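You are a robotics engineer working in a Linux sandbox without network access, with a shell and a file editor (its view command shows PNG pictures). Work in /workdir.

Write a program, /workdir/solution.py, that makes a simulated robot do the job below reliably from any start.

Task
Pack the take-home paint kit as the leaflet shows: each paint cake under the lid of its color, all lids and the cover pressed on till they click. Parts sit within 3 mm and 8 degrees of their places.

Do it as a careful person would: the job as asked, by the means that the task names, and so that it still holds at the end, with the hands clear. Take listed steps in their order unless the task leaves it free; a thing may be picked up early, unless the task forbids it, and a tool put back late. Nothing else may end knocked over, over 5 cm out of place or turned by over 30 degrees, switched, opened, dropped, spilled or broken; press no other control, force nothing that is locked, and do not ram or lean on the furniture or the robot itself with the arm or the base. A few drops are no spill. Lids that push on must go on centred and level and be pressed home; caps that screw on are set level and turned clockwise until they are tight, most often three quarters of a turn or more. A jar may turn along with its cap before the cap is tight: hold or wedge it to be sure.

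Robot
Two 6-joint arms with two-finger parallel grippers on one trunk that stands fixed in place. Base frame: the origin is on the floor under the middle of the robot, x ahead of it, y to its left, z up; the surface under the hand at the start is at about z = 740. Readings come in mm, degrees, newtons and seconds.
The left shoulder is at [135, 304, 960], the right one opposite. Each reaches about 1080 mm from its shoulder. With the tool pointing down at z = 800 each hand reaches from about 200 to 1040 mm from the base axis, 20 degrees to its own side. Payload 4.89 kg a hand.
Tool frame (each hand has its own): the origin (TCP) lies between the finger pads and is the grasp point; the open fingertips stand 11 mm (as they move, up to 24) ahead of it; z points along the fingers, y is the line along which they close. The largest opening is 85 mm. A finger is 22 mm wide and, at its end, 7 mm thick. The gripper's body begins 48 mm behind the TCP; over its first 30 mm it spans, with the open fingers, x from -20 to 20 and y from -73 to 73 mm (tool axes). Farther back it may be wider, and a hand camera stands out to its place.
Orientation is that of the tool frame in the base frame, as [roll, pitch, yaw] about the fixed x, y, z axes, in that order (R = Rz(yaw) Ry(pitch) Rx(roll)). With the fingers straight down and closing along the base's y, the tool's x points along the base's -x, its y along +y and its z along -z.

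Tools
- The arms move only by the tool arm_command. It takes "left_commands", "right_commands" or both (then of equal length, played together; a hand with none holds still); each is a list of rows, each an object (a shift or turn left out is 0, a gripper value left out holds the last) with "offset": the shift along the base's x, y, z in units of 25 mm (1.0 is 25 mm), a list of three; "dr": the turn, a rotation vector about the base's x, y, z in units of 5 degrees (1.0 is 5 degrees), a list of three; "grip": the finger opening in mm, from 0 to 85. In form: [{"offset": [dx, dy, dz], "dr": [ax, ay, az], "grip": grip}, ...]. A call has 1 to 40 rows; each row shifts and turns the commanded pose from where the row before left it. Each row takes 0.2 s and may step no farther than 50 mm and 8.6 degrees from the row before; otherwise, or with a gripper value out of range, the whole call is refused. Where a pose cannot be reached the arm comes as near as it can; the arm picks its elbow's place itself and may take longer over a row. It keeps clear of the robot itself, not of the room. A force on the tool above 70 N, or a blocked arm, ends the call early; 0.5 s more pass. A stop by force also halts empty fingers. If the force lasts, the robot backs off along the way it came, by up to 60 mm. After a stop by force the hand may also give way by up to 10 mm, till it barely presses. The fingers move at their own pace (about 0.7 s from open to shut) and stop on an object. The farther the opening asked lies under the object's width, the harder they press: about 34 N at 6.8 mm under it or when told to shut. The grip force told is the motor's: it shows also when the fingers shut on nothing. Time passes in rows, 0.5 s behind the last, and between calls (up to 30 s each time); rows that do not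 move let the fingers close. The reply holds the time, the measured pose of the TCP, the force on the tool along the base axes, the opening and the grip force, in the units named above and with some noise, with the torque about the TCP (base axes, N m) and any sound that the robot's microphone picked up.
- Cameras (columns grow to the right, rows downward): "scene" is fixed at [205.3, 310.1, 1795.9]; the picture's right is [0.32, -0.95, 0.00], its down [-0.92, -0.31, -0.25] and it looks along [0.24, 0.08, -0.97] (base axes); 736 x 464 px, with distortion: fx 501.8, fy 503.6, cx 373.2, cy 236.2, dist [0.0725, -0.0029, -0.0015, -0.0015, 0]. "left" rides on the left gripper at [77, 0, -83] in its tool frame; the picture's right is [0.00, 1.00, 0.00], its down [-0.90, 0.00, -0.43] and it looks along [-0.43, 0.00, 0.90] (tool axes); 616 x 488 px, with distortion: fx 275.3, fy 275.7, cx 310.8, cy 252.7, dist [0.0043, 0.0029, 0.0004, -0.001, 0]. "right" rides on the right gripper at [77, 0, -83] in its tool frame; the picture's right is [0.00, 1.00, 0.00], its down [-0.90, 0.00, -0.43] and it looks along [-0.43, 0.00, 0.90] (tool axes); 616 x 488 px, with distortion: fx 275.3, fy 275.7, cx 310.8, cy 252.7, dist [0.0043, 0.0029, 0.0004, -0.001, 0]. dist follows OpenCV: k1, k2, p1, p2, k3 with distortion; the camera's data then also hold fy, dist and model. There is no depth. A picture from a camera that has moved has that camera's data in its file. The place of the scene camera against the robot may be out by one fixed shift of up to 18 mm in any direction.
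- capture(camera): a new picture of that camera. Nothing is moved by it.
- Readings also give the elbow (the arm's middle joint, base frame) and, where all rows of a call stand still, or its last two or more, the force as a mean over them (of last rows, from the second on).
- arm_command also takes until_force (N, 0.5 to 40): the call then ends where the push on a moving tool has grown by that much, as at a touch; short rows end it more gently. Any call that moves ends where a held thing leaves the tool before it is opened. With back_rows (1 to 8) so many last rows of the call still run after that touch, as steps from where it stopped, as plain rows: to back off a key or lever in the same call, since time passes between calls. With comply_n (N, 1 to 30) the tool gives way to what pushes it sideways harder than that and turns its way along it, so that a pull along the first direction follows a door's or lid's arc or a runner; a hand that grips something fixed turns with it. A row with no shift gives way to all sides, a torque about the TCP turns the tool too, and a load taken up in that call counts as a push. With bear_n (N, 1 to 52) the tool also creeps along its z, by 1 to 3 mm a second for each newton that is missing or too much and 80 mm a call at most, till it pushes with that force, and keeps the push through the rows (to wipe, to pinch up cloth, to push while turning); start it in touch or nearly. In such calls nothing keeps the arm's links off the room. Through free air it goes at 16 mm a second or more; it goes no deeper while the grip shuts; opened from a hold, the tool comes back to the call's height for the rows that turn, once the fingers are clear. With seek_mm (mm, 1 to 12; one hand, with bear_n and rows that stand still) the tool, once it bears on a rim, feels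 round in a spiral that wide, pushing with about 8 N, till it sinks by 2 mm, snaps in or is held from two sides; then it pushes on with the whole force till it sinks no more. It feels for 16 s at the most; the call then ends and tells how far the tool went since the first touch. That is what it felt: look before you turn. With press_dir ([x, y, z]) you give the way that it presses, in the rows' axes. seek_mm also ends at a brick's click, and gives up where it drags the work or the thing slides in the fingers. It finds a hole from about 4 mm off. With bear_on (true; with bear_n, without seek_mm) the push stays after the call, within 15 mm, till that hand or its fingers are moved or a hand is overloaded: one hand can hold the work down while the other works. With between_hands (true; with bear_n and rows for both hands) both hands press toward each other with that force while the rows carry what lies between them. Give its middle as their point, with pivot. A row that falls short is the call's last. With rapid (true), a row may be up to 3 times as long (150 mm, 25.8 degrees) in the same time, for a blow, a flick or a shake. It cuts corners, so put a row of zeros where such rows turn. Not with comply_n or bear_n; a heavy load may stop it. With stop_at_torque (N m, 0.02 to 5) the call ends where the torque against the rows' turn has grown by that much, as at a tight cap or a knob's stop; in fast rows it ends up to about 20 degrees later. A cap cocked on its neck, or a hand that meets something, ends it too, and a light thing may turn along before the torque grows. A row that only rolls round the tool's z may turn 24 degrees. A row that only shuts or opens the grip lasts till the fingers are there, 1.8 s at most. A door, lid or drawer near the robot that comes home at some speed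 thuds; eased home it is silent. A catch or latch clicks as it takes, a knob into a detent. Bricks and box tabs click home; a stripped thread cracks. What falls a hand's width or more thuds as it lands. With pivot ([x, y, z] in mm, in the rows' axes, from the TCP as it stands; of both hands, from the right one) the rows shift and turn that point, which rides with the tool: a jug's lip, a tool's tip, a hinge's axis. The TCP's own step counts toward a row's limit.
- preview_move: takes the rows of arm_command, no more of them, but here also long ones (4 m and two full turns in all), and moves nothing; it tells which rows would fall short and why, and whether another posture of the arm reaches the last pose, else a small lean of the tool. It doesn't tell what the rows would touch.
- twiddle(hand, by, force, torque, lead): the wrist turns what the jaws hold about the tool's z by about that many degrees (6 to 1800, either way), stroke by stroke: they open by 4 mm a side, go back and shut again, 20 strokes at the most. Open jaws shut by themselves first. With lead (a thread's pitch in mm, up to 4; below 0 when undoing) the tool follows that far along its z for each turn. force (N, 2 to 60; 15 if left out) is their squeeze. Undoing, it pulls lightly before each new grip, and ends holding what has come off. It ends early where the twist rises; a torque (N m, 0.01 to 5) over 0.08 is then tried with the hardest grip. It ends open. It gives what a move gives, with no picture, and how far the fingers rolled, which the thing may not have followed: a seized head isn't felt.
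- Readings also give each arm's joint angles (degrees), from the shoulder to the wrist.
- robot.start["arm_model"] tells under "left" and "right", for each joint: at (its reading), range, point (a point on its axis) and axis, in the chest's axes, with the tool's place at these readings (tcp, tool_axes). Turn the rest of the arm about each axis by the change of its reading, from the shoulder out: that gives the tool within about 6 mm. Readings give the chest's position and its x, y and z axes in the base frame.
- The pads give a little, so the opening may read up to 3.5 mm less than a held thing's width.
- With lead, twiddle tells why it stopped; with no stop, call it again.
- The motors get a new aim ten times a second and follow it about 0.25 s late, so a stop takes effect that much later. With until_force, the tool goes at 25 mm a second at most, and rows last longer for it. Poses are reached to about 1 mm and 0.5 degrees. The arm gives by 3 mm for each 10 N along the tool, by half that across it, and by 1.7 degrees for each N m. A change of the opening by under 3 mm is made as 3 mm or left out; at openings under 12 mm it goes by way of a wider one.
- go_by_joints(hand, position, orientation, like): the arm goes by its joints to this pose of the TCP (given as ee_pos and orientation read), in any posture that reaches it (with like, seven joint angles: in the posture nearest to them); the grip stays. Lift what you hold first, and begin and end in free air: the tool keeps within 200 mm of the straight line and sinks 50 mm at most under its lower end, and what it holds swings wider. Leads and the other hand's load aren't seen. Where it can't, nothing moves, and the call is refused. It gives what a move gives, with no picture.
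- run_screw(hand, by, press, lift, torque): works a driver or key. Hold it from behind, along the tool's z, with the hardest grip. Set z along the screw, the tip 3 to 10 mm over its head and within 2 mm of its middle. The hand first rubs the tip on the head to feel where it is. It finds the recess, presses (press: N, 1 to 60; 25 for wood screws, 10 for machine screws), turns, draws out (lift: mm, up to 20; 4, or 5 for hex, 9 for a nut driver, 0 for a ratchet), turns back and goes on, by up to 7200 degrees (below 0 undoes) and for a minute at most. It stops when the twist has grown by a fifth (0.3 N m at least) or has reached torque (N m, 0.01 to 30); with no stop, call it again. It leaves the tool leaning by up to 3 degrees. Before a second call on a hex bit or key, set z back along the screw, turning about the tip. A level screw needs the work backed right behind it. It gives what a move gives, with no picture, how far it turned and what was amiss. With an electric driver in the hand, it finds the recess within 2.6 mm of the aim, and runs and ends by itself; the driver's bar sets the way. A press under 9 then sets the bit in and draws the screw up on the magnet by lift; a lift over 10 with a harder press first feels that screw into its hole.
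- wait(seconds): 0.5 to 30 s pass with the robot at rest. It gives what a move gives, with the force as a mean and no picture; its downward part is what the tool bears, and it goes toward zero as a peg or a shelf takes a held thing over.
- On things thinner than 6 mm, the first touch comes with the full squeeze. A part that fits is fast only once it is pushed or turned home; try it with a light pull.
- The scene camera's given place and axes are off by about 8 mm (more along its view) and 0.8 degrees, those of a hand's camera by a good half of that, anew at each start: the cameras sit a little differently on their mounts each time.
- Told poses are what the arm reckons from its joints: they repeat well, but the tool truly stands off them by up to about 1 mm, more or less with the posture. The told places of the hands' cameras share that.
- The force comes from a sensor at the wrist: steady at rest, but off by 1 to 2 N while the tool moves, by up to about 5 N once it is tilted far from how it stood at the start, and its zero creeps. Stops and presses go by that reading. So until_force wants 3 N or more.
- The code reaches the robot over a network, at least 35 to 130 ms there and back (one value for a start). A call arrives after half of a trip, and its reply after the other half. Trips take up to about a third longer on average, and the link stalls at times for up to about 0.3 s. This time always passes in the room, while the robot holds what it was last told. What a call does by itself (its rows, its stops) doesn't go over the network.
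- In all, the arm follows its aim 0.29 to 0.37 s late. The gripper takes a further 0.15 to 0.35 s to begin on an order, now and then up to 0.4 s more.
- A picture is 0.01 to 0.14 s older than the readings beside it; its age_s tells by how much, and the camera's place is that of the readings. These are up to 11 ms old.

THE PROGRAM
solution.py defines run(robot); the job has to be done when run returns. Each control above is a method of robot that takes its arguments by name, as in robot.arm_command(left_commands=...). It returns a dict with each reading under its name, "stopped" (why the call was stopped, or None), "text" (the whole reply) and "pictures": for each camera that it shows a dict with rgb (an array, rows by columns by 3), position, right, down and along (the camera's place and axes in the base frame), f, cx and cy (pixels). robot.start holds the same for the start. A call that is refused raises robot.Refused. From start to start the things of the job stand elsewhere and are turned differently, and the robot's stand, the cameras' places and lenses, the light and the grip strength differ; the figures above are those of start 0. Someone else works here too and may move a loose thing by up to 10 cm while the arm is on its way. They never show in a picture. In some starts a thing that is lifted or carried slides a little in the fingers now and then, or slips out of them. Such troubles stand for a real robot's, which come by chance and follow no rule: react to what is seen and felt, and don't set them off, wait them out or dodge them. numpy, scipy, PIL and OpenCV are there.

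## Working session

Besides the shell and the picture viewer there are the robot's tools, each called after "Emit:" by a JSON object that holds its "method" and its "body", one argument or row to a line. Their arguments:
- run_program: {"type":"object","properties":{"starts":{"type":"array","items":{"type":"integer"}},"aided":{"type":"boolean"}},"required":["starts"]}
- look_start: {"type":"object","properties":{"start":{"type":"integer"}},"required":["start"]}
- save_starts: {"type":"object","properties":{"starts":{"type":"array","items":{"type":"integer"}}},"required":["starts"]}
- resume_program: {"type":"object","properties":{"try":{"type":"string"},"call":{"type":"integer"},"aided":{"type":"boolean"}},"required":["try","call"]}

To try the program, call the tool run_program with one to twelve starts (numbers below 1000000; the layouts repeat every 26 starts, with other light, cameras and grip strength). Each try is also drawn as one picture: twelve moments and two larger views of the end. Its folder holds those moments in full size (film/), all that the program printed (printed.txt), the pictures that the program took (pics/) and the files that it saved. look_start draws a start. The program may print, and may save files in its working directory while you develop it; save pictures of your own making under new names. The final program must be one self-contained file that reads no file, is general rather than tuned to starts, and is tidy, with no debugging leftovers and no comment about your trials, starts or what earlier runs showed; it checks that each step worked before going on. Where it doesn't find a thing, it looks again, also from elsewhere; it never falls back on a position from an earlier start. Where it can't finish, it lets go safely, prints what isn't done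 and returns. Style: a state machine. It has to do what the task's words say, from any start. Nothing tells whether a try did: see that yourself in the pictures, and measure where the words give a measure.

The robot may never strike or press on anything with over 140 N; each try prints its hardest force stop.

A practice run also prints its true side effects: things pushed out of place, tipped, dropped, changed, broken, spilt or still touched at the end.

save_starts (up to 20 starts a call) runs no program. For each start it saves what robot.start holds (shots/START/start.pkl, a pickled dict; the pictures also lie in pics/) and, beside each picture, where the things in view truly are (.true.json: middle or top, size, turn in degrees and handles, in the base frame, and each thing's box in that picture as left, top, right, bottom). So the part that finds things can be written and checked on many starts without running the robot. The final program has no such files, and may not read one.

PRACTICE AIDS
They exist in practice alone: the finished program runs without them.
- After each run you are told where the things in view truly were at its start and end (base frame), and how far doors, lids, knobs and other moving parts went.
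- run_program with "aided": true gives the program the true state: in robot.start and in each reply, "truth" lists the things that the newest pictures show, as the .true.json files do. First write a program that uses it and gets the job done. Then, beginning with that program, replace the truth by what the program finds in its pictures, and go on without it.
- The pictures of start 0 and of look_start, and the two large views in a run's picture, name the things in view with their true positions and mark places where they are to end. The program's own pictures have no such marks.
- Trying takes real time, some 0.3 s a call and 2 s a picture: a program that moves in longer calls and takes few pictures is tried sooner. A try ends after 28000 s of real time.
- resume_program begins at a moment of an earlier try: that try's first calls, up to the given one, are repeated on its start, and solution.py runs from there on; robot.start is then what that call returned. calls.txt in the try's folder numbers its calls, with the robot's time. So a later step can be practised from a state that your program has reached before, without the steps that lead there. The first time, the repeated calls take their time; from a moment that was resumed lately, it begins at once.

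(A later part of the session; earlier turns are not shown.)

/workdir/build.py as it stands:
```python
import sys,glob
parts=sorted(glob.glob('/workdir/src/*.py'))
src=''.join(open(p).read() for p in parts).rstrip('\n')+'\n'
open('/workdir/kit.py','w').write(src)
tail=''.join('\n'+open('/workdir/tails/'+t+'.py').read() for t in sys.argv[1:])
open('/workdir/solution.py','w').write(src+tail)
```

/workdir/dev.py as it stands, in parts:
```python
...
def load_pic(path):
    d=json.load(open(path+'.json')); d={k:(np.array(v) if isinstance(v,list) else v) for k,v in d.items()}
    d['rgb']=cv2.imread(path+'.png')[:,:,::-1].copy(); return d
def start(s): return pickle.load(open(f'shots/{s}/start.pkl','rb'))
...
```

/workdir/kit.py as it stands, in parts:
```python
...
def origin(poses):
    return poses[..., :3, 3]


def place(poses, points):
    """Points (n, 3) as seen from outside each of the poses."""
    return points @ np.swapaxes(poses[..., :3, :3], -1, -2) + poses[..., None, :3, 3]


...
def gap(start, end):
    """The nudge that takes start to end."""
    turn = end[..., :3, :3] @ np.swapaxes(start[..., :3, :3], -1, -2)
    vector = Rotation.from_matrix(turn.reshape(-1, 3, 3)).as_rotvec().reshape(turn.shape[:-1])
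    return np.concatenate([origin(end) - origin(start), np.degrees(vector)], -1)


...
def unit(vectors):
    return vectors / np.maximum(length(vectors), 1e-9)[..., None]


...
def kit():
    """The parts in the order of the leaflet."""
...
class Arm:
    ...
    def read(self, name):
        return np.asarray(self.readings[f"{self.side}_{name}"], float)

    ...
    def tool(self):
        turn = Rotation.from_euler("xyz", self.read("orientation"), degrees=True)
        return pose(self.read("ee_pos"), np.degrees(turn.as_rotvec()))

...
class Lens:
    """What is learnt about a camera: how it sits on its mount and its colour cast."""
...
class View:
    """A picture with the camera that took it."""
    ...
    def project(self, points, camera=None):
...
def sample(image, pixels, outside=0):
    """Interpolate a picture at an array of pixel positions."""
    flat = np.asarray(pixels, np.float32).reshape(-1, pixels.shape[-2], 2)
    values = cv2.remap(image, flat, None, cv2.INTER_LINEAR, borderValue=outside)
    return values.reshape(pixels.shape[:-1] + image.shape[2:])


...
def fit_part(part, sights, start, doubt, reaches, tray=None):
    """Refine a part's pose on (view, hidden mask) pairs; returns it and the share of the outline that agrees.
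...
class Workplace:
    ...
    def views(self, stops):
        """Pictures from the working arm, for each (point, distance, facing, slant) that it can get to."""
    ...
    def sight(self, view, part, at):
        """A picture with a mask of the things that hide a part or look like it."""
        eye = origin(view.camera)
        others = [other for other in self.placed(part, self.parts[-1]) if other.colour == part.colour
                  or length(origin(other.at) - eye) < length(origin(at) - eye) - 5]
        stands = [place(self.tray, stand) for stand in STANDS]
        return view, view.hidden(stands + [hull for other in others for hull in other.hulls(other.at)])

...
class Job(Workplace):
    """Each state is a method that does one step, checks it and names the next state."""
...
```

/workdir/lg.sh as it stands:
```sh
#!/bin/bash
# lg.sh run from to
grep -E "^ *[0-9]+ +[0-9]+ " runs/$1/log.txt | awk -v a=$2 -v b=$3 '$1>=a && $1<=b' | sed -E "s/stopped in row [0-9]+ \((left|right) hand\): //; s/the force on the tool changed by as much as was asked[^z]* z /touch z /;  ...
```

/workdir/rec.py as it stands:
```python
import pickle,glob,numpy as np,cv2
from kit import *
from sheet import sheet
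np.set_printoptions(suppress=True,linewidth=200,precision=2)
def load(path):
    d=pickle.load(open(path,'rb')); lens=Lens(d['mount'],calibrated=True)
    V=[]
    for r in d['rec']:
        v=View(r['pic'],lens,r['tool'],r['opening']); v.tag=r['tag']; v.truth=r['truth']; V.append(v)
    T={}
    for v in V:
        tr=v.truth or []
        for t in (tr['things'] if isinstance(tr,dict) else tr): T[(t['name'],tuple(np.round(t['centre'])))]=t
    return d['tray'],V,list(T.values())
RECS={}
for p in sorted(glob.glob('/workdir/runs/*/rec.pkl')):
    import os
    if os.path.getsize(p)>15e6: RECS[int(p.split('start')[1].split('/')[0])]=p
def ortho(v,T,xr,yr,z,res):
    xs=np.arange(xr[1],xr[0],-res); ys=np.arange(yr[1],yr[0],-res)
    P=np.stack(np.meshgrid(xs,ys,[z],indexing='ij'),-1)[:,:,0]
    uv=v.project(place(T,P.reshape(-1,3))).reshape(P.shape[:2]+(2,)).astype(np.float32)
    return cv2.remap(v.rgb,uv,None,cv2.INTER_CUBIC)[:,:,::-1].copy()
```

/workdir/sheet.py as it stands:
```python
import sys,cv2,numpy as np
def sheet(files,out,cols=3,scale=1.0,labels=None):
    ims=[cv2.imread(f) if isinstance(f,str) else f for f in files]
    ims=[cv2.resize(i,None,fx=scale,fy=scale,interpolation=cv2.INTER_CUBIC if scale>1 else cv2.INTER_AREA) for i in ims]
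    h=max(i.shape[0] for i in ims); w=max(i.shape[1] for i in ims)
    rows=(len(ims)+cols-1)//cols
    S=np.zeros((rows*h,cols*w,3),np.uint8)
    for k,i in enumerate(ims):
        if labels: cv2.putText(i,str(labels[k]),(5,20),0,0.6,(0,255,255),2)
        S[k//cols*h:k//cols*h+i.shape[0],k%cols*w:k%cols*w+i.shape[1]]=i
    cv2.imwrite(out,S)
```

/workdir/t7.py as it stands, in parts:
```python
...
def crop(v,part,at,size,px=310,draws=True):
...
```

```bash
cd /workdir && cat > rv.py <<'E'
from kit import *
import pickle,dev,glob
from sheet import sheet
from t7 import crop
np.set_printoptions(suppress=True,linewidth=200,precision=1)
K={p.name:p for p in kit()}
def recs(run):
    R=pickle.load(open('runs/%s/views.pkl'%run,'rb'))
    for r in R: r['run']=run
    return R
def view(r):
    return View(dev.load_pic('runs/%s/pics/%03d_%s'%(r['run'],r['n'],r['side'])),Lens(*r['lens'],True),r['tool'],r['opening'])
class Fake:
    Refused=KeyError
    def __init__(s): s.start=dev.start(0)
_J=Job(Fake())
def job(r):
    _J.tray=r['tray']; _J.arm=_J.arms[r['side']=='right']
    for p in _J.parts: p.at=r['at'][p.name]; p.done=p.name in r['done']
    return _J,[p for p in _J.parts if p.name==r['part']][0]
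def firm_fit(r,v,doubt=(0.6,1.5,0.4,1,1.5,1),reaches=(4,2,2)):
    J,p=job(r); e=v.tool@r['held']; A=np.kron(np.eye(2),v.tool[:3,:3])
    at,sc=fit_part(p,[J.sight(v,p,e)],e,A@np.diag(np.square(doubt))@A.T,reaches)
    return p,at,sc,A.T@gap(e,at)
E
python build.py log; python - <<'E'
from rv import *
I=[];L=[]
for run,n,size in [('012_start12',52,60),('012_start12',199,60),('012_start0',234,60),('012_start12',328,70),('012_start12',358,60),('012_start8',348,60),('012_start12',390,70),('012_start12',453,140),('012_start12',485,100)]:
    r=[r for r in recs(run) if r['n']==n][0]; v=view(r); p,at,sc,d=firm_fit(r,v)
    I.append(crop(v,p,at,size,400)); L.append('%s %.2f'%(p.name,sc))
sheet(I,'v/a.png',3,labels=L)
E
```

```text
Traceback (most recent call last):
  File "<stdin>", line 4, in <module>
  File "/workdir/rv.py", line 12, in view
    return View(dev.load_pic('runs/%s/pics/%03d_%s'%(r['run'],r['n'],r['side'])),Lens(*r['lens'],True),r['tool'],r['opening'])
                ~~~~~~~~~~~~^^^^^^^^^^^^^^^^^^^^^^^^^^^^^^^^^^^^^^^^^^^^^^^^^^^^
  File "/workdir/dev.py", line 4, in load_pic
    d=json.load(open(path+'.json')); d={k:(np.array(v) if isinstance(v,list) else v) for k,v in d.items()}
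                ~~~~^^^^^^^^^^^^^^
FileNotFoundError: [Errno 2] No such file or directory: 'runs/012_start12/pics/199_left.json'
```

View /workdir/v/a.png

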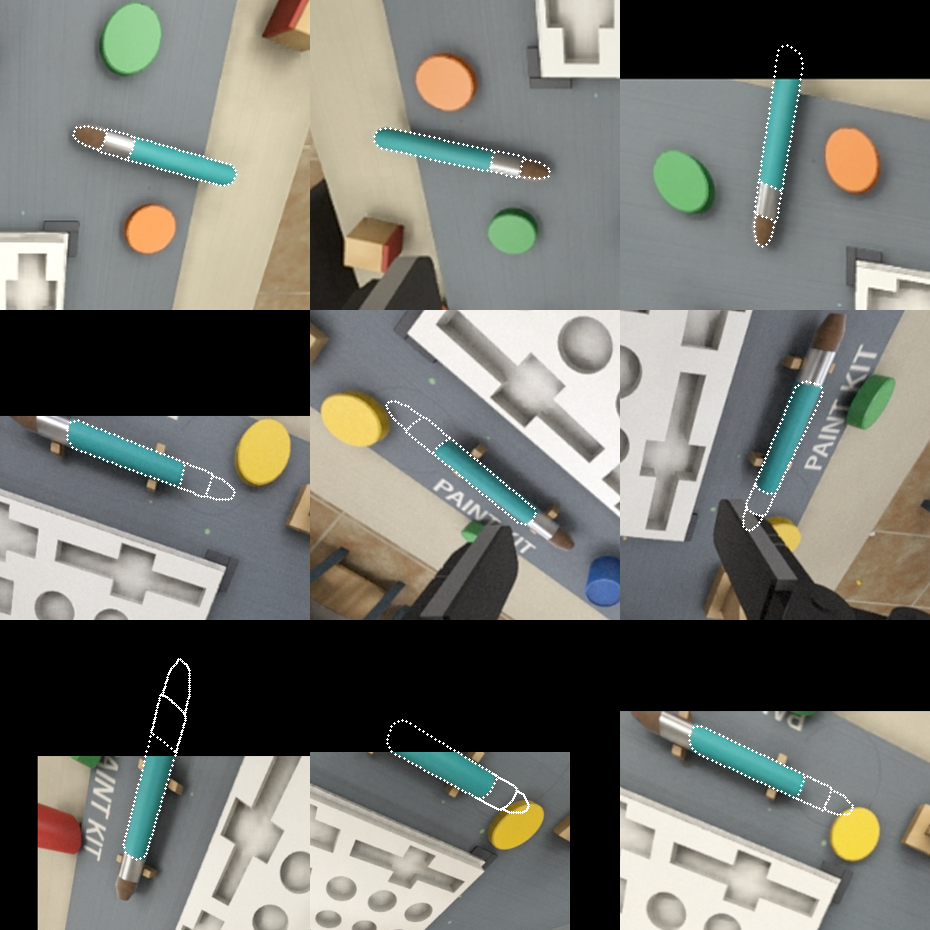

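```bash
cd /workdir && ls runs/012_start12/pics/*.png | xargs -n1 basename | tr '\n' ' '; ls -la runs/012_start12; python -c "
import pickle;print([r['n'] for r in pickle.load(open('runs/012_start12/views.pkl','rb'))])"
```

```text
000_left.png 000_right.png 000_scene.png 004_left.png 007_left.png 009_left.png 012_left.png 014_left.png 017_left.png 019_left.png 022_left.png 024_left.png 027_left.png 029_left.png 031_left.png 034_left.png 037_left.png 039_left.png 041_left.png 044_left.png 047_left.png 049_left.png 052_left.png 055_left.png 066_left.png 077_left.png 079_left.png 090_left.png 101_left.png 103_left.png 114_left.png 124_left.png 126_left.png 136_left.png 147_left.png 149_left.png 159_left.png 169_left.png 171_left.png 178_left.png 188_left.png 191_left.png 193_left.png 195_left.png 198_left.png 208_left.png 216_left.png 224_left.png 234_left.png 243_left.png 251_left.png 253_left.png 256_left.png 258_left.png 267_left.png 277_left.png 284_left.png 292_left.png 301_left.png 309_left.png 317_left.png 327_left.png 334_left.png 342_left.png 351_left.png 359_left.png 361_left.png 363_left.png 365_left.png 371_left.png 381_left.png 391_left.png 394_left.png 403_left.png 412_left.png 422_left.png 424_left.png 426_left.png 428_left.png 430_left.png 437_left.png 445_left.png 455_left.png 458_left.png 460_left.png 462_left.png 464_left.png 466_left.png 468_left.png 470_left.png 480_left.png 486_left.png 488_left.png 490_left.png 492_left.png 494_left.png 503_left.png 512_left.png 514_left.png 516_left.png 518_left.png 520_left.png 523_left.png 525_left.png 527_left.png 536_left.png 541_left.png 552_left.png 554_left.png 556_left.png 558_left.png total 2088
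drwxr-xr-x  4 agent agent    4096 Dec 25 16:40 .
drwxr-xr-x 27 agent agent    4096 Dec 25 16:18 ..
-rw-r--r--  1 agent agent   11712 Jan  1  1970 calls.txt
drwxr-xr-x  2 agent agent    4096 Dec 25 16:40 film
-rw-r--r--  1 agent agent 1655198 Jan  1  1970 film.png
-rw-r--r--  1 agent agent   24042 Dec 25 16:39 log.txt
drwxr-xr-x  2 agent agent   12288 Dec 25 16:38 pics
-rw-r--r--  1 agent agent     109 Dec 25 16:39 printed.txt
-rw-r--r--  1 agent agent   81667 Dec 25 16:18 solution.py
-rw-r--r--  1 agent agent  324705 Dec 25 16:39 views.pkl
[3, 5, 7, 9, 11, 13, 15, 17, 19, 21, 23, 25, 27, 29, 31, 33, 35, 37, 39, 41, 43, 52, 61, 63, 72, 81, 83, 92, 101, 103, 112, 121, 123, 132, 141, 143, 149, 158, 160, 162, 164, 166, 175, 183, 190, 199, 208, 215, 217, 219, 221, 230, 239, 246, 253, 262, 269, 277, 286, 293, 300, 309, 316, 318, 320, 322, 328, 337, 347, 349, 358, 367, 376, 378, 380, 382, 384, 390, 398, 408, 410, 412, 414, 416, 418, 420, 422, 431, 437, 439, 441, 443, 445, 453, 462, 464, 466, 468, 470, 472, 474, 476, 485, 490, 500, 502, 504, 506]
```

```bash
cd /workdir && python - <<'E'
s=open('rv.py').read()
s=s.replace("    for r in R: r['run']=run\n","    F=sorted((f[:-4] for f in glob.glob('runs/%s/pics/*.png'%run) if 'scene' not in f and '/000_' not in f),key=lambda f:int(f.split('/')[-1].split('_')[0]))\n    assert len(F)==len(R),(run,len(F),len(R))\n    for r,f in zip(R,F): r['run']=run; r['file']=f\n")
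s=s.replace("'runs/%s/pics/%03d_%s'%(r['run'],r['n'],r['side'])","r['file']")
open('rv.py','w').write(s)
E
cat > o1.py <<'E'
from rv import *
I=[];L=[]
for run,n,size in [('012_start12',52,60),('012_start12',199,60),('012_start0',234,60),('012_start12',328,70),('012_start12',358,60),('012_start8',348,60),('012_start12',390,70),('012_start12',453,140),('012_start12',485,100)]:
    r=[r for r in recs(run) if r['n']==n][0]; v=view(r); p,at,sc,d=firm_fit(r,v)
    I.append(crop(v,p,at,size,400)); L.append('%s %.2f'%(p.name,sc))
sheet(I,'v/a.png',3,labels=L)
E
python o1.py
```

```text
(no output)
```

View /workdir/v/a.png

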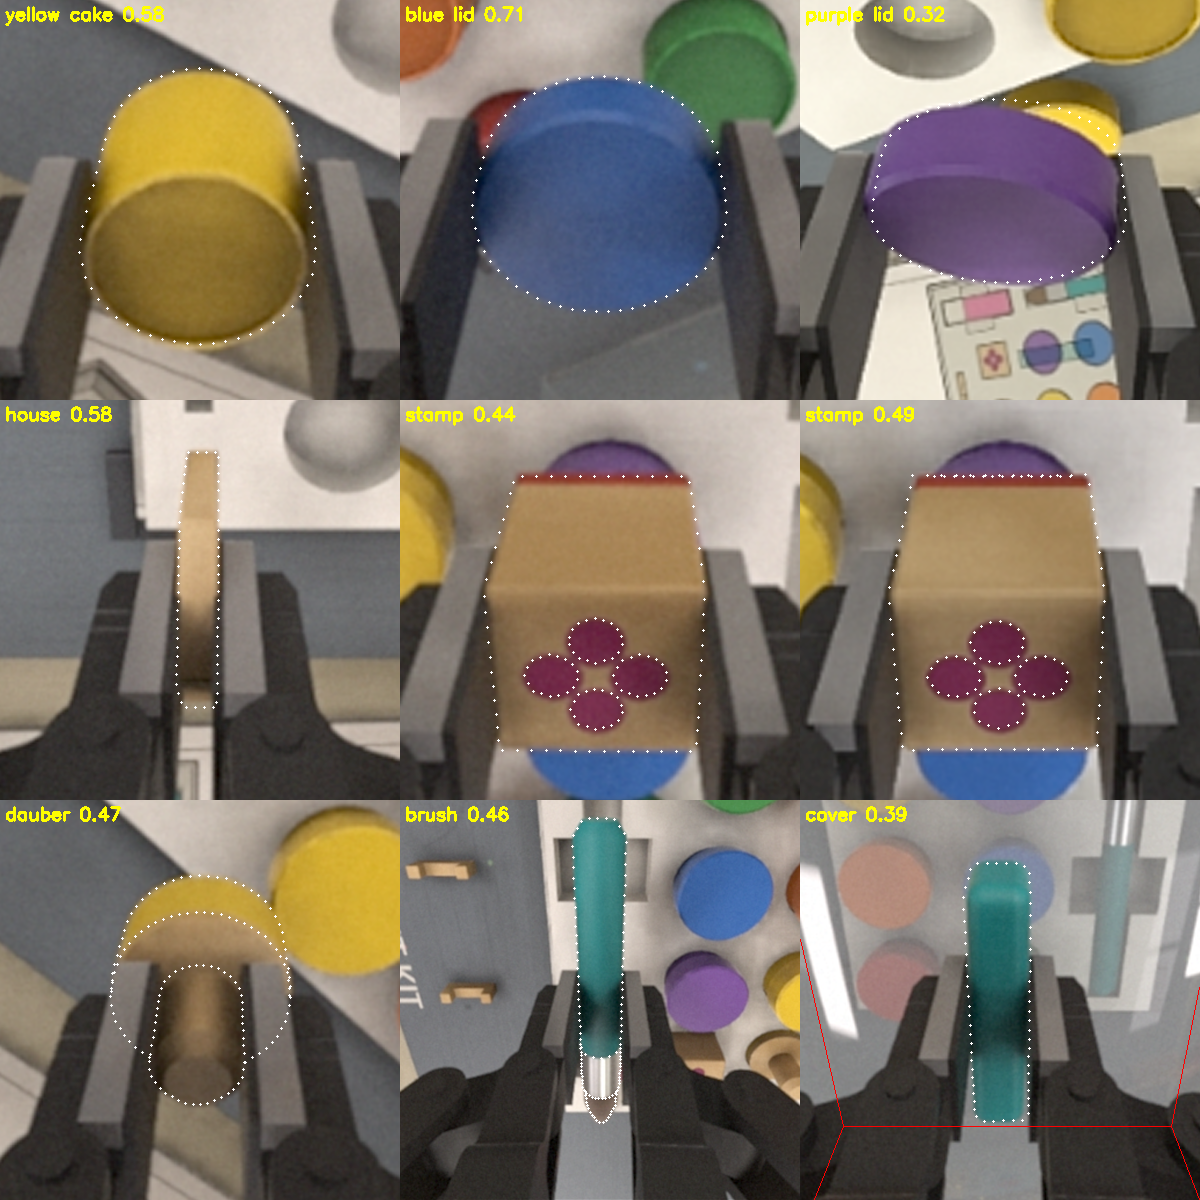

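```bash
cd /workdir && cat > o2.py <<'E'
from rv import *
import sys
def raw(v,c,size,px=300):
    uv=v.project(c[None])[0]; k=px/(size*275/((c-origin(v.camera))@v.camera[:3,2]))
    M=np.array([[k,0,px/2-k*uv[0]],[0,k,px/2-k*uv[1]]]); im=cv2.warpAffine(v.rgb[:,:,::-1],M,(px,px),flags=cv2.INTER_CUBIC)
    return (255*(im/255.)**.75).astype(np.uint8)
if __name__=='__main__':
    I=[];L=[]
    for run,name,size in [('012_start0','green cake',50),('012_start12','dauber',55),('012_start1','stamp',55),('012_start12','cover',90),('012_start0','purple lid',55)]:
        R=[r for r in recs(run) if r['state']=='find' and r['part']==name][:3]
        for r in R: I.append(raw(view(r),origin(r['at'][name]),size,320)); L.append(str(r['n']))
    sheet(I[:12],'v/a.png',3,labels=L); sheet(I[12:],'v/b.png',3)
    print({t['name']:t['size'] for r in recs('012_start12') for t in (r['truth'] or [])})
E
python o2.py; ./lg.sh 012_start0 140 234 | grep -E "green|purple"
```

```text
 154 255 locate green cake 0.72 [675.4 215.6 755.6] tilt 90
 154 255 find green cake -> PLAN at [675.4 215.6 755.6] tilt 90 TRUE d=[1.4 0.6 -0.4] tilt 90
 154 255 plan green cake -> AIM l SIDE 15.1 w32 tilt 0/0 inc 0 open 18/9 el 97/123
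 156 259 aim green cake -> GRASP at [675.4 215.9 755.6] tilt 90 TRUE d=[1.4 0.9 -0.4] tilt 90
 163 268 grasp green cake -> CARRY opening 31.2
 165 270 fit green cake 0.64 [0.3 0.8 0.2 0. -0.2 0.]
 171 278 insert green cake -> RELEASE rest [-0.4 0.1 -0. -0.3 0.1 0.1]
 179 297 locate green cake 0.84 [531. 252.8 767.6] tilt 90
 179 297 find green cake -> PLAN at [531. 252.8 767.6] tilt 90 TRUE d=[1. -0.2 -0.4] tilt 90
 179 297 plan green cake -> AIM l SIDE 18.8 w32 tilt 37/52 inc 0 open 18/9 el 144/78
 181 300 aim green cake -> GRASP at [530.5 253. 767.6] tilt 89 TRUE d=[0.5 -0. -0.4] tilt 90
 185 306 grasp green cake -> CARRY opening 31.2
 187 310 fit green cake 0.67 [-0.8 0.9 0.2 0.2 4. 0.3] LOOSE 0.79 [-1.3 0.9 1. 0.1 4.9 0.1]
 193 318 insert green cake -> RELEASE rest [-0.3 0.1 -0.8 0.1 0.1 -0.3]
 201 332 locate green cake 0.82 [531.5 253.1 765.7] tilt 0
 201 332 find green cake -> PLAN at [531.5 253.1 765.7] tilt 0 TRUE d=[1.5 0.1 -0.3] tilt 180
 201 332 plan green cake -> AIM l 4.0 w32 tilt 0/0 inc 0 open 18/9 el 123/127
 203 336 aim green cake -> GRASP at [531.7 253.2 765.7] tilt 0 TRUE d=[1.7 0.2 -0.3] tilt 180
 207 343 grasp green cake -> CARRY opening 32.0
 209 346 fit green cake 0.51 [0.2 -0.3 0. 0. 0.2 -0.]
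 215 355 insert green cake -> RELEASE rest [0.5 -0. 0.1 0. -0.2 0.3]
 218 358 fit green cake 0.67 [0.5 -0.2 -0.1 0.1 0.4 0.1]
 218 358 verify green cake -> CHOOSE at [503.1 581.7 770.8] tilt 0 TRUE d=[1.1 0.7 -0.2] tilt 180
 224 369 locate purple lid 0.74 [592.3 64.8 752.2] tilt 25
 224 369 find purple lid -> PLAN at [592.3 64.8 752.2] tilt 25 TRUE d=[92.3 -43.2 -4.8] tilt 0
 224 369 plan purple lid -> AIM l 5.1 w37 tilt 3/22 inc 0 open 18/9 el 97/142
 226 376 aim purple lid -> GRASP at [592.4 64.6 752.] tilt 26 TRUE d=[92.4 -43.4 -5.] tilt 0
 232 384 grasp purple lid -> CARRY opening 37.2
 234 387 fit purple lid 0.32 [-1.1 1.7 -0.4 -0.5 -0.6 0.2] LOOSE 0.44 [-2.7 -0.6 0.9 -1.1 0.6 0.5]Traceback (most recent call last):
  File "/workdir/o2.py", line 12, in <module>
    sheet(I[:12],'v/a.png',3,labels=L); sheet(I[12:],'v/b.png',3)
                                        ~~~~~^^^^^^^^^^^^^^^^^^^^
  File "/workdir/sheet.py", line 5, in sheet
    h=max(i.shape[0] for i in ims); w=max(i.shape[1] for i in ims)
ValueError: max() iterable argument is empty
```

View /workdir/v/a.png

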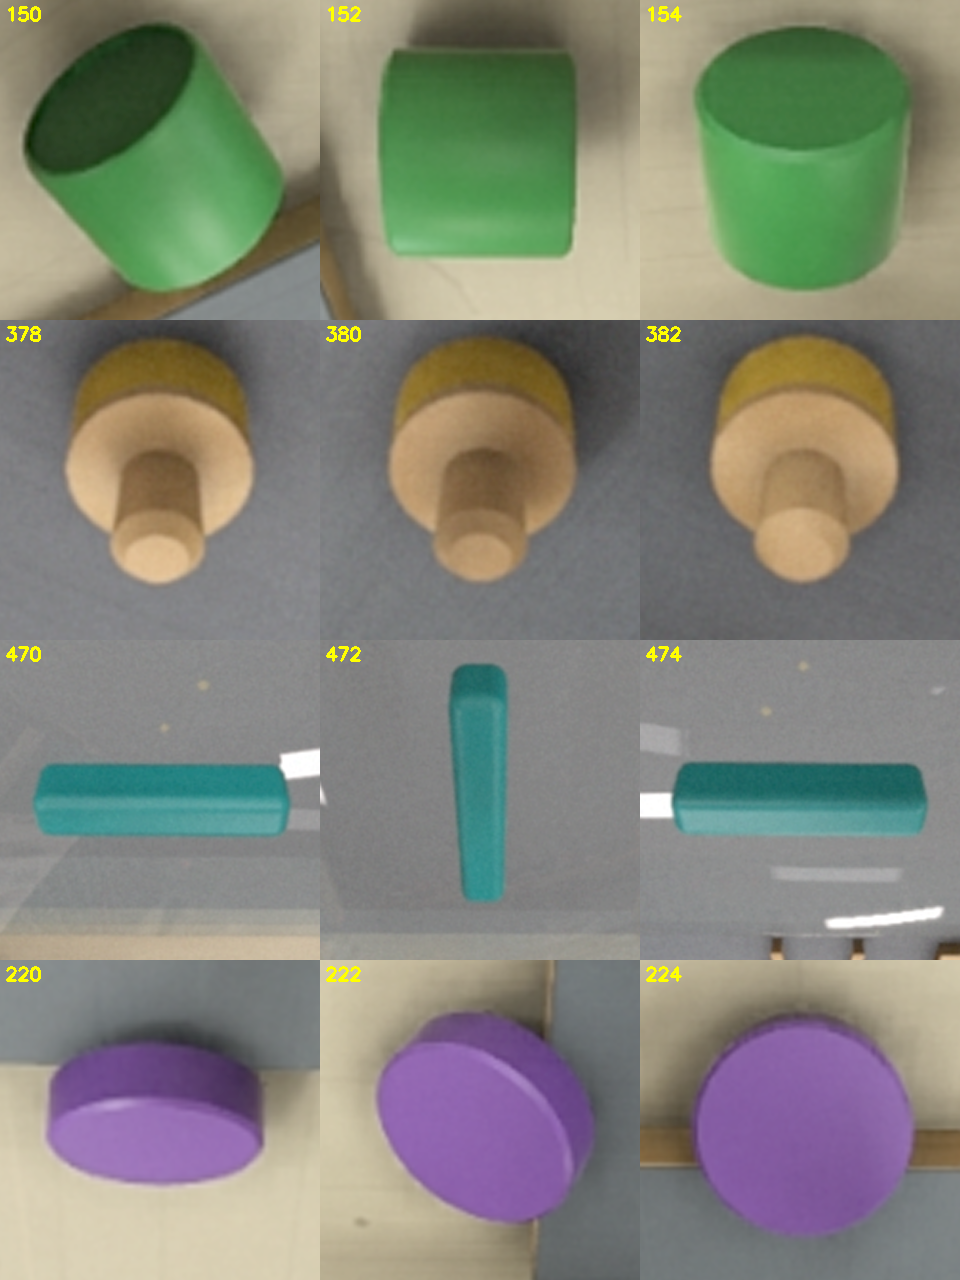

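```bash
cd /workdir && cat > o3.py <<'E'
from rv import *
def face(v,at,z,px=150,R=21):
    g=np.linspace(-R,R,px); P=np.stack(np.meshgrid(g,g,[z]),-1)[:,:,0]
    return (255*(sample(v.rgb,v.project(place(at,P.reshape(-1,3))).reshape(px,px,2))[:,:,::-1]/255.)**.75).astype(np.uint8)
if __name__=='__main__':
    I=[];L=[]
    for run in ('012_start0','012_start1','012_start8','012_start12'):
        R=recs(run)
        for i,r in enumerate(R):
            if 'cake' in r['part'] and (r['state']=='aim' or run=='012_start0' and r['part']=='green cake' and r['state'] in('find','verify')):
                J,p=job(r); v=view(r); at,sc=fit_part(p,[J.sight(v,p,p.at)],p.at,(2,2,.5,1,1,1),(6,3,2,2))
                c=unit(origin(v.camera)-origin(at))@at[:3,2]
                if abs(c)>.45: I.append(face(v,at,14*np.sign(c))); L.append('%s %d'%(run[9:],r['n']))
    sheet(I,'v/a.png',8,labels=L)
E
python o3.py
```

```text
(no output)
```

View /workdir/v/a.png

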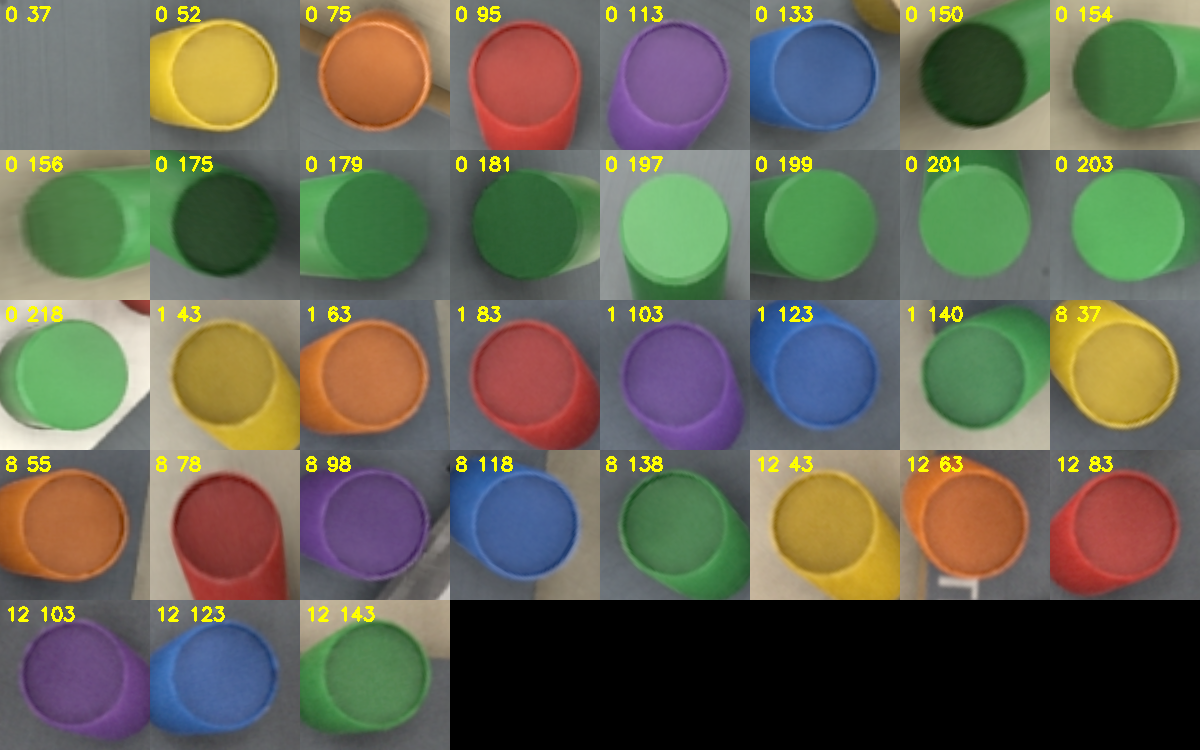

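```bash
cd /workdir && ls && wc -l src/*.py && cat src/a_base.py src/b_kit.py
```

```text
__pycache__
b1.py
build.py
cal0.npy
dev.py
found.pkl
kin_t.py
kit.py
lg.sh
o1.py
o2.py
o3.py
p1.py
pics
rec.py
runs
rv.py
sheet.py
shots
solution.py
src
start0
sub.py
t1.py
t10.py
t2.py
t3.py
t4.py
t5.py
t6.py
t7.py
t8.py
t9.py
tails
v
xlib.py
  124 src/a_base.py
  208 src/b_kit.py
  263 src/c_arm.py
  187 src/d_view.py
  205 src/e_fit.py
  126 src/f_plan.py
  160 src/g_job.py
  339 src/h_states.py
 1612 total
"""Pack the take-home paint kit as its leaflet shows.

The program finds the tray, calibrates the hand cameras on it and surveys the
loose parts.  A state machine then takes the parts in the leaflet's order
through FIND, PLAN, AIM, GRASP, CARRY, INSERT and VERIFY.  A part that lies
awkwardly is first stood on a free spot of the board.

Lengths are in mm, angles in degrees, forces in N; poses are 4 x 4 matrices.
"""
from contextlib import suppress
from dataclasses import dataclass, field, replace
from enum import Enum
from functools import cached_property, lru_cache
from itertools import product

import cv2
import numpy as np
from scipy.optimize import least_squares
from scipy.spatial import ConvexHull
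from scipy.spatial.transform import Rotation


class Setback(Exception):
    """A step did not work out; the state machine decides how to go on."""


# ---------------------------------------------------------------- geometry

X, Y, Z = np.eye(3)


def pose(at=(0, 0, 0), turn=(0, 0, 0)):
    """Poses from positions and rotation vectors; both may be stacked."""
    at, turn = np.broadcast_arrays(np.asarray(at, float), np.asarray(turn, float))
    out = np.tile(np.eye(4), at.shape[:-1] + (1, 1))
    rotation = Rotation.from_rotvec(np.radians(turn).reshape(-1, 3))
    out[..., :3, :3] = rotation.as_matrix().reshape(at.shape + (3,))
    out[..., :3, 3] = at
    return out


def frame(x, y, z, at):
    """Poses from their axes and origins."""
    top = np.stack(np.broadcast_arrays(x, y, z, at), -1)
    return np.concatenate([top, np.broadcast_to([0, 0, 0, 1.0], top.shape[:-2] + (1, 4))], -2)


def turned(axis, angles):
    return pose(turn=np.multiply.outer(angles, axis))


def swung(start, end):
    """The shortest turn that takes one direction to another."""
    return turned(unit(np.cross(start, end) + 1e-7 * Y), angle(start, end))


def origin(poses):
    return poses[..., :3, 3]


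def place(poses, points):
    """Points (n, 3) as seen from outside each of the poses."""
    return points @ np.swapaxes(poses[..., :3, :3], -1, -2) + poses[..., None, :3, 3]


def shifted(poses, by):
    return pose(by) @ poses


def nudged(poses, by):
    """Shift (by[:3]) and turn (by[3:]) poses about their own origins, in base axes."""
    by = np.asarray(by, float)
    return pose(origin(poses) + by[..., :3], by[..., 3:]) @ shifted(poses, -origin(poses))


def gap(start, end):
    """The nudge that takes start to end."""
    turn = end[..., :3, :3] @ np.swapaxes(start[..., :3, :3], -1, -2)
    vector = Rotation.from_matrix(turn.reshape(-1, 3, 3)).as_rotvec().reshape(turn.shape[:-1])
    return np.concatenate([origin(end) - origin(start), np.degrees(vector)], -1)


def length(vectors):
    return np.linalg.norm(vectors, axis=-1)


def unit(vectors):
    return vectors / np.maximum(length(vectors), 1e-9)[..., None]


def angle(a, b):
    return np.degrees(np.arccos(np.clip(np.sum(unit(a) * unit(b), -1), -1, 1)))


def compass(degrees):
    """Level unit vectors with these headings."""
    a = np.radians(degrees)
    return np.stack([np.cos(a), np.sin(a), np.zeros_like(a)], -1)


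def heading(vectors):
    return np.degrees(np.arctan2(vectors[..., 1], vectors[..., 0]))


def rings(*profile, sides=24):
    """Points of a turned shape from its (radius, z) profile."""
    circle = compass(np.arange(sides) * 360 / sides)
    return np.concatenate([r * circle + z * Z for r, z in profile])


def box(xs, ys, zs, spacing=np.inf):
    """Corners of a box, or points on its faces at most spacing apart."""
    axes = [np.linspace(a, b, max(2, 1 + int(np.ceil(abs(b - a) / spacing)))) for a, b in (xs, ys, zs)]
    points = np.array(list(product(*axes)))
    return points[((points == points.min(0)) | (points == points.max(0))).any(1)]


def fill(image, points, value, margin=0):
    """Paint the convex hull of 2-D points, grown by margin pixels."""
    hull = cv2.convexHull(np.round(np.clip(points, -9000, 9000) * 8).astype(np.int32))
    cv2.fillConvexPoly(image, hull, value, shift=3)
    if margin:
        cv2.polylines(image, [hull], True, value, int(2 * margin), shift=3)


# ------------------------------------------------------- the kit's fixed parts
# The tray frame has its origin in the middle of the tray's top face, x toward
# the leaflet and y to the left.

TABLE_Z = 740.0
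TABLE, BOARD, FLOOR = -30.0, -18.0, -13.0
TRAY_HALF = (73.9, 111.7)
BOARD_X, BOARD_Y = (-173, 132), (-418, 418)
WELL_RADIUS = 16.4
WELLS = {"red": (46.8, 85.6), "orange": (46.8, 36.8), "yellow": (46.8, -12.0),
         "dauber": (46.8, -60.8), "green": (-3.0, 85.6), "blue": (-3.0, 36.8),
         "purple": (-3.0, -12.0)}
SLOTS = {"stamp": (-3.0, -60.8, 14.4, 14.4), "house": (21.9, -97.6, 19.4, 3.4),
         "brush": (-49.8, 42.8, 8.0, 60.4), "stick": (-49.8, -67.8, 10.95, 35.5)}
RECESSES = [SLOTS[name][:2] + (20.35, 13.85) for name in ("stick", "brush")]
HOLDER = pose((-135, 180, BOARD), 90 * Z)  # in which the house stands at first
LEAFLET_LEAN, LEAFLET_HALF = 30.0, 213.0
STANDS = [place(HOLDER, box((-29.5, 29.5), (-13.5, 13.5), (0, 10)))] + [
    box((x - 15, x + 15), (y - 4, y + 4), (BOARD, -5)) for x, y in [(-123, -28), (-123, 42), (-135, 255), (-135, 300)]]


def in_cut_out(points):
    """Which points of the tray's top face lie in one of its openings."""
    flat = points[..., None, :2]
    oblongs = np.array(list(SLOTS.values()) + RECESSES)
    return ((length(flat - np.array(list(WELLS.values()))) < WELL_RADIUS).any(-1)
            | (abs(flat - oblongs[:, :2]) < oblongs[:, 2:]).all(-1).any(-1))


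def tray_edges():
    """Points on the edges of the tray's top face, with normals that point off the white."""
    points, normals = [], []
    for x, y in WELLS.values():
        ring = compass(np.arange(0, 360, 15.0))
        points += list(WELL_RADIUS * ring + (x, y, 0))
        normals += list(-ring)
    oblongs = [((0, 0) + TRAY_HALF, 1)] + [(o, -1) for o in list(SLOTS.values()) + RECESSES]
    for ((x, y, a, b), outward), side in product(oblongs, (-1, 1)):
        for out, reach, along, half in ((X, a, Y, b), (Y, b, X, a)):
            for t in np.linspace(2.5 - half, half - 2.5, max(2, int(half / 3))):
                points.append(side * reach * out + t * along + (x, y, 0))
                normals.append(side * outward * out)
    points, normals = np.array(points), np.array(normals)
    tangents = np.cross(Z, normals)
    clear = ~(in_cut_out(points - normals + 2 * tangents) | in_cut_out(points - normals - 2 * tangents))
    return points[clear], normals[clear]


EDGE_POINTS, EDGE_NORMALS = tray_edges()


def fixtures():
    """Convex pieces, in the tray frame, of the board and the tray."""
    a, b = TRAY_HALF
    pieces = [box(BOARD_X, BOARD_Y, (TABLE, BOARD)), box((-a - 9, a + 9), (-b - 9, b + 9), (BOARD, -11))]
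    x, half = RECESSES[0][0], RECESSES[0][2] + 2  # the finger recesses may be grazed
    pieces += [box((-a, x - half), (-b, b), (BOARD, 0)), box((x + half, a), (-b, b), (BOARD, 0))]
    ends = [-b] + [y + s * h for _, y, _, h in RECESSES for s in (-1, 1)] + [b]
    pieces += [box((-a, a), ends[i:i + 2], (BOARD, 0)) for i in (0, 2, 4)]
    return pieces


def leaflet_stand(half_width):
    """Steps that enclose the leaning leaflet, seen from the middle of its foot."""
    return [box((h * np.tan(np.radians(LEAFLET_LEAN)) - 2, 320), (-half_width, half_width), (0, h + 10))
            for h in range(0, 280, 10)]


FIXTURES = fixtures()


# ------------------------------------------------------------------- the parts

# Hue, its tolerance, and the least and most saturation after white balance.
COLOURS = {"red": (1, 8, 0.42, 2), "orange": (22, 6, 0.5, 2), "yellow": (48, 7, 0.48, 2),
           "green": (132, 20, 0.28, 2), "teal": (186, 10, 0.42, 2), "blue": (220, 9, 0.44, 2),
           "purple": (264, 14, 0.32, 2), "pink": (330, 13, 0.3, 2), "wood": (35, 5, 0.24, 0.62),
           "brown": (24, 8, 0.25, 0.62), "white": (0, 180, -1, 0.09)}


class Piece:
    """A convex piece of a part; one without a colour is not looked for."""

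    def __init__(self, colour, *points, clear=False):
        self.colour, self.points = colour, np.concatenate(points)
        self.planes = np.unique(ConvexHull(self.points).equations.round(4), axis=0)
        self.opaque = not clear

    def outside(self, points):
        """How far points lie outside each of the piece's faces."""
        return points @ self.planes[:, :3].T + self.planes[:, 3]

    def hides(self, points, eye):
        """Which points lie behind this piece as seen from the eye."""
        rate = (eye - points) @ self.planes[:, :3].T + 1e-9
        crossing = -(self.outside(points) + 0.15) / rate
        return np.where(rate < 0, crossing, 0).max(1).clip(0) < np.where(rate > 0, crossing, 1).min(1)


@dataclass(eq=False)
class Hold:
    """Two opposite sides of a part's first piece that the pads can take."""
    width: float
    xs: tuple  # the sides' extent across the part's axis
    zs: tuple  # and along it
    spin: float = 0  # about the part's z; at 0 the fingers close along its y


@dataclass(eq=False)
class Part:
    """A part of the kit.  Its frame's z is its axis of symmetry."""
    name: str
    pieces: list
    holds: list
    goal: np.ndarray  # its place, in the tray frame
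    entry: float  # how far above its place it first meets the rim
    stances: list  # the directions of its frame that can point up when it rests
    fold: int = 0  # how many turns about z look alike; 0 if it is round
    hollow: tuple = None  # (radius, z) of the recess that tells its two ends apart
    click: float = 0  # the most force for pressing it on, if it clicks
    drop: float = 0  # how far above its place it is let go
    stand: np.ndarray = None  # where to look for it first, in the tray frame
    at: np.ndarray = None  # where it was last seen, in the base frame
    sure: bool = False  # whether that is good enough to plan on
    done: bool = False
    setbacks: int = 0

    @property
    def colour(self):
        return self.pieces[0].colour

    @cached_property
    def points(self):
        return np.concatenate([piece.points for piece in self.pieces])

    @cached_property
    def shell(self):
        return box(*zip(self.points.min(0), self.points.max(0)), 16)

    @cached_property
    def long(self):
        return np.ptp(self.points, axis=0).max() > 60

    def hulls(self, at):
        return [place(at, piece.points) for piece in self.pieces]

    def depth(self, at):
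        """How far the part reaches below its origin."""
        return -(self.points @ at[2, :3]).min()

    def reversed(self, at):
        """The pose with the ends of the first piece swapped."""
        zs = self.pieces[0].points[:, 2]
        return at @ pose((zs.min() + zs.max()) * Z, 180 * X)

    def spins(self):
        return turned(Z, np.arange(0, 360, 360 / (self.fold or 24)))

    def error(self, at, goal):
        """How far a pose is from a goal, as (shift, turn) and up to the part's symmetry."""
        turn = length(gap(at, goal @ self.spins())[:, 3:]).min() if self.fold else angle(at[:3, 2], goal[:3, 2])
        return length(origin(at) - origin(goal)), turn


def kit():
    """The parts in the order of the leaflet."""
    def home(xy, z, turn=(0, 0, 0)):
        return pose((xy[0], xy[1], FLOOR + z), turn)

    def cake(paint):
        shape = rings((14.5, -14), (16, -12.5), (16, 12.5), (14.5, 14))
        return Part(f"{paint} cake", [Piece(paint, shape)], [Hold(32, (0, 0), (-12.5, 12.5))],
                    home(WELLS[paint], 14), 13, [Z, X], hollow=(14.0, 14))

    def lid(paint):
        shape = rings((18.5, -5), (18.5, 3.9), (17.4, 5))
        return Part(f"{paint} lid", [Piece(paint, shape)], [Hold(37, (0, 0), (-5, 4))],
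                    home(WELLS[paint], 26.5), 6.5, [Z, X], hollow=(16.3, -5), click=30)

    gable = [(x, y, z) for x, z in [(-19, -20), (19, -20), (-19, 6), (19, 6), (0, 20)] for y in (-3, 3)]
    house = Part("house", [Piece("wood", np.array(gable))],
                 [Hold(6, (-19, 19), (-20, 10)), Hold(38, (-2, 2), (-20, 6), 90)],
                 home(SLOTS["house"], 20), 13, [Z, Y], fold=2, stand=HOLDER @ pose(20 * Z))
    petals = [Piece("pink", rings((3.6, 15.8), (3.6, 16), sides=8) + 5.85 * way, clear=True) for way in (X, Y, -X, -Y)]
    stamp = Part("stamp", [Piece("wood", box((-13.7, 13.7), (-13.7, 13.7), (-13.5, 15.8))),
                           Piece("red", box((-12, 12), (-12, 12), (-16, -13.5)))] + petals,
                 [Hold(28, (-13, 13), (-13, 15))], home(SLOTS["stamp"], 16), 13, [Z, X, -Z], fold=4)
    dauber = Part("dauber", [Piece("wood", rings((7.25, 0), (7.25, 17), (5.25, 19.5))),
                             Piece("wood", rings((15.75, -3), (15.75, 0))),
                             Piece("yellow", rings((14.5, -19.5), (16, -17.5), (16, -3)))],
                  [Hold(14.5, (0, 0), (0, 17))], home(WELLS["dauber"], 19.5), 13, [Z, X, -Z])
    stick = Part("stick", [Piece("pink", rings((9.2, -35), (10.6, -33.5), (10.6, 13))),
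                           Piece("white", rings((10.6, 13), (10.6, 33.5), (10.3, 35)), clear=True)],
                 [Hold(21, (0, 0), (-33, 33))], home(SLOTS["stick"], 10.5, 90 * X), 12, [X, Z, -Z], drop=2.5)
    brush = Part("brush", [Piece("teal", rings((4.5, -60), (7.5, -55.5), (7.5, 19.5))),
                           Piece(None, rings((7.5, 19.5), (7.5, 40))),
                           Piece("brown", rings((6.5, 40), (6, 51.5), (3, 60)))],
                 [Hold(15, (0, 0), (-30, 30))], home(SLOTS["brush"], 7.5, 90 * X), 12, [X], drop=4.5)
    handle = Piece("teal", box((-33, 33), (-5.2, 5.2), (-9, 7.2)), box((-31.2, 31.2), (-7, 7), (-9, 7.2)),
                   box((-31.2, 31.2), (-5.2, 5.2), (-9, 9)))
    cover = Part("cover", [handle, Piece(None, box((-115.5, 115.5), (-77.5, 77.5), (-57, -9)), clear=True)],
                 [Hold(14, (-30, 30), (-9, 6)), Hold(66, (-4, 4), (-9, 6), 90)],
                 home((0, 0), 58, 90 * Z), 12, [Z], fold=2, click=50)
    paints = ["yellow", "orange", "red", "purple", "blue", "green"]
    return ([cake(paint) for paint in paints] + [lid(paint) for paint in paints[3:] + paints[:3]]
            + [house, stamp, dauber, stick, brush, cover])
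```

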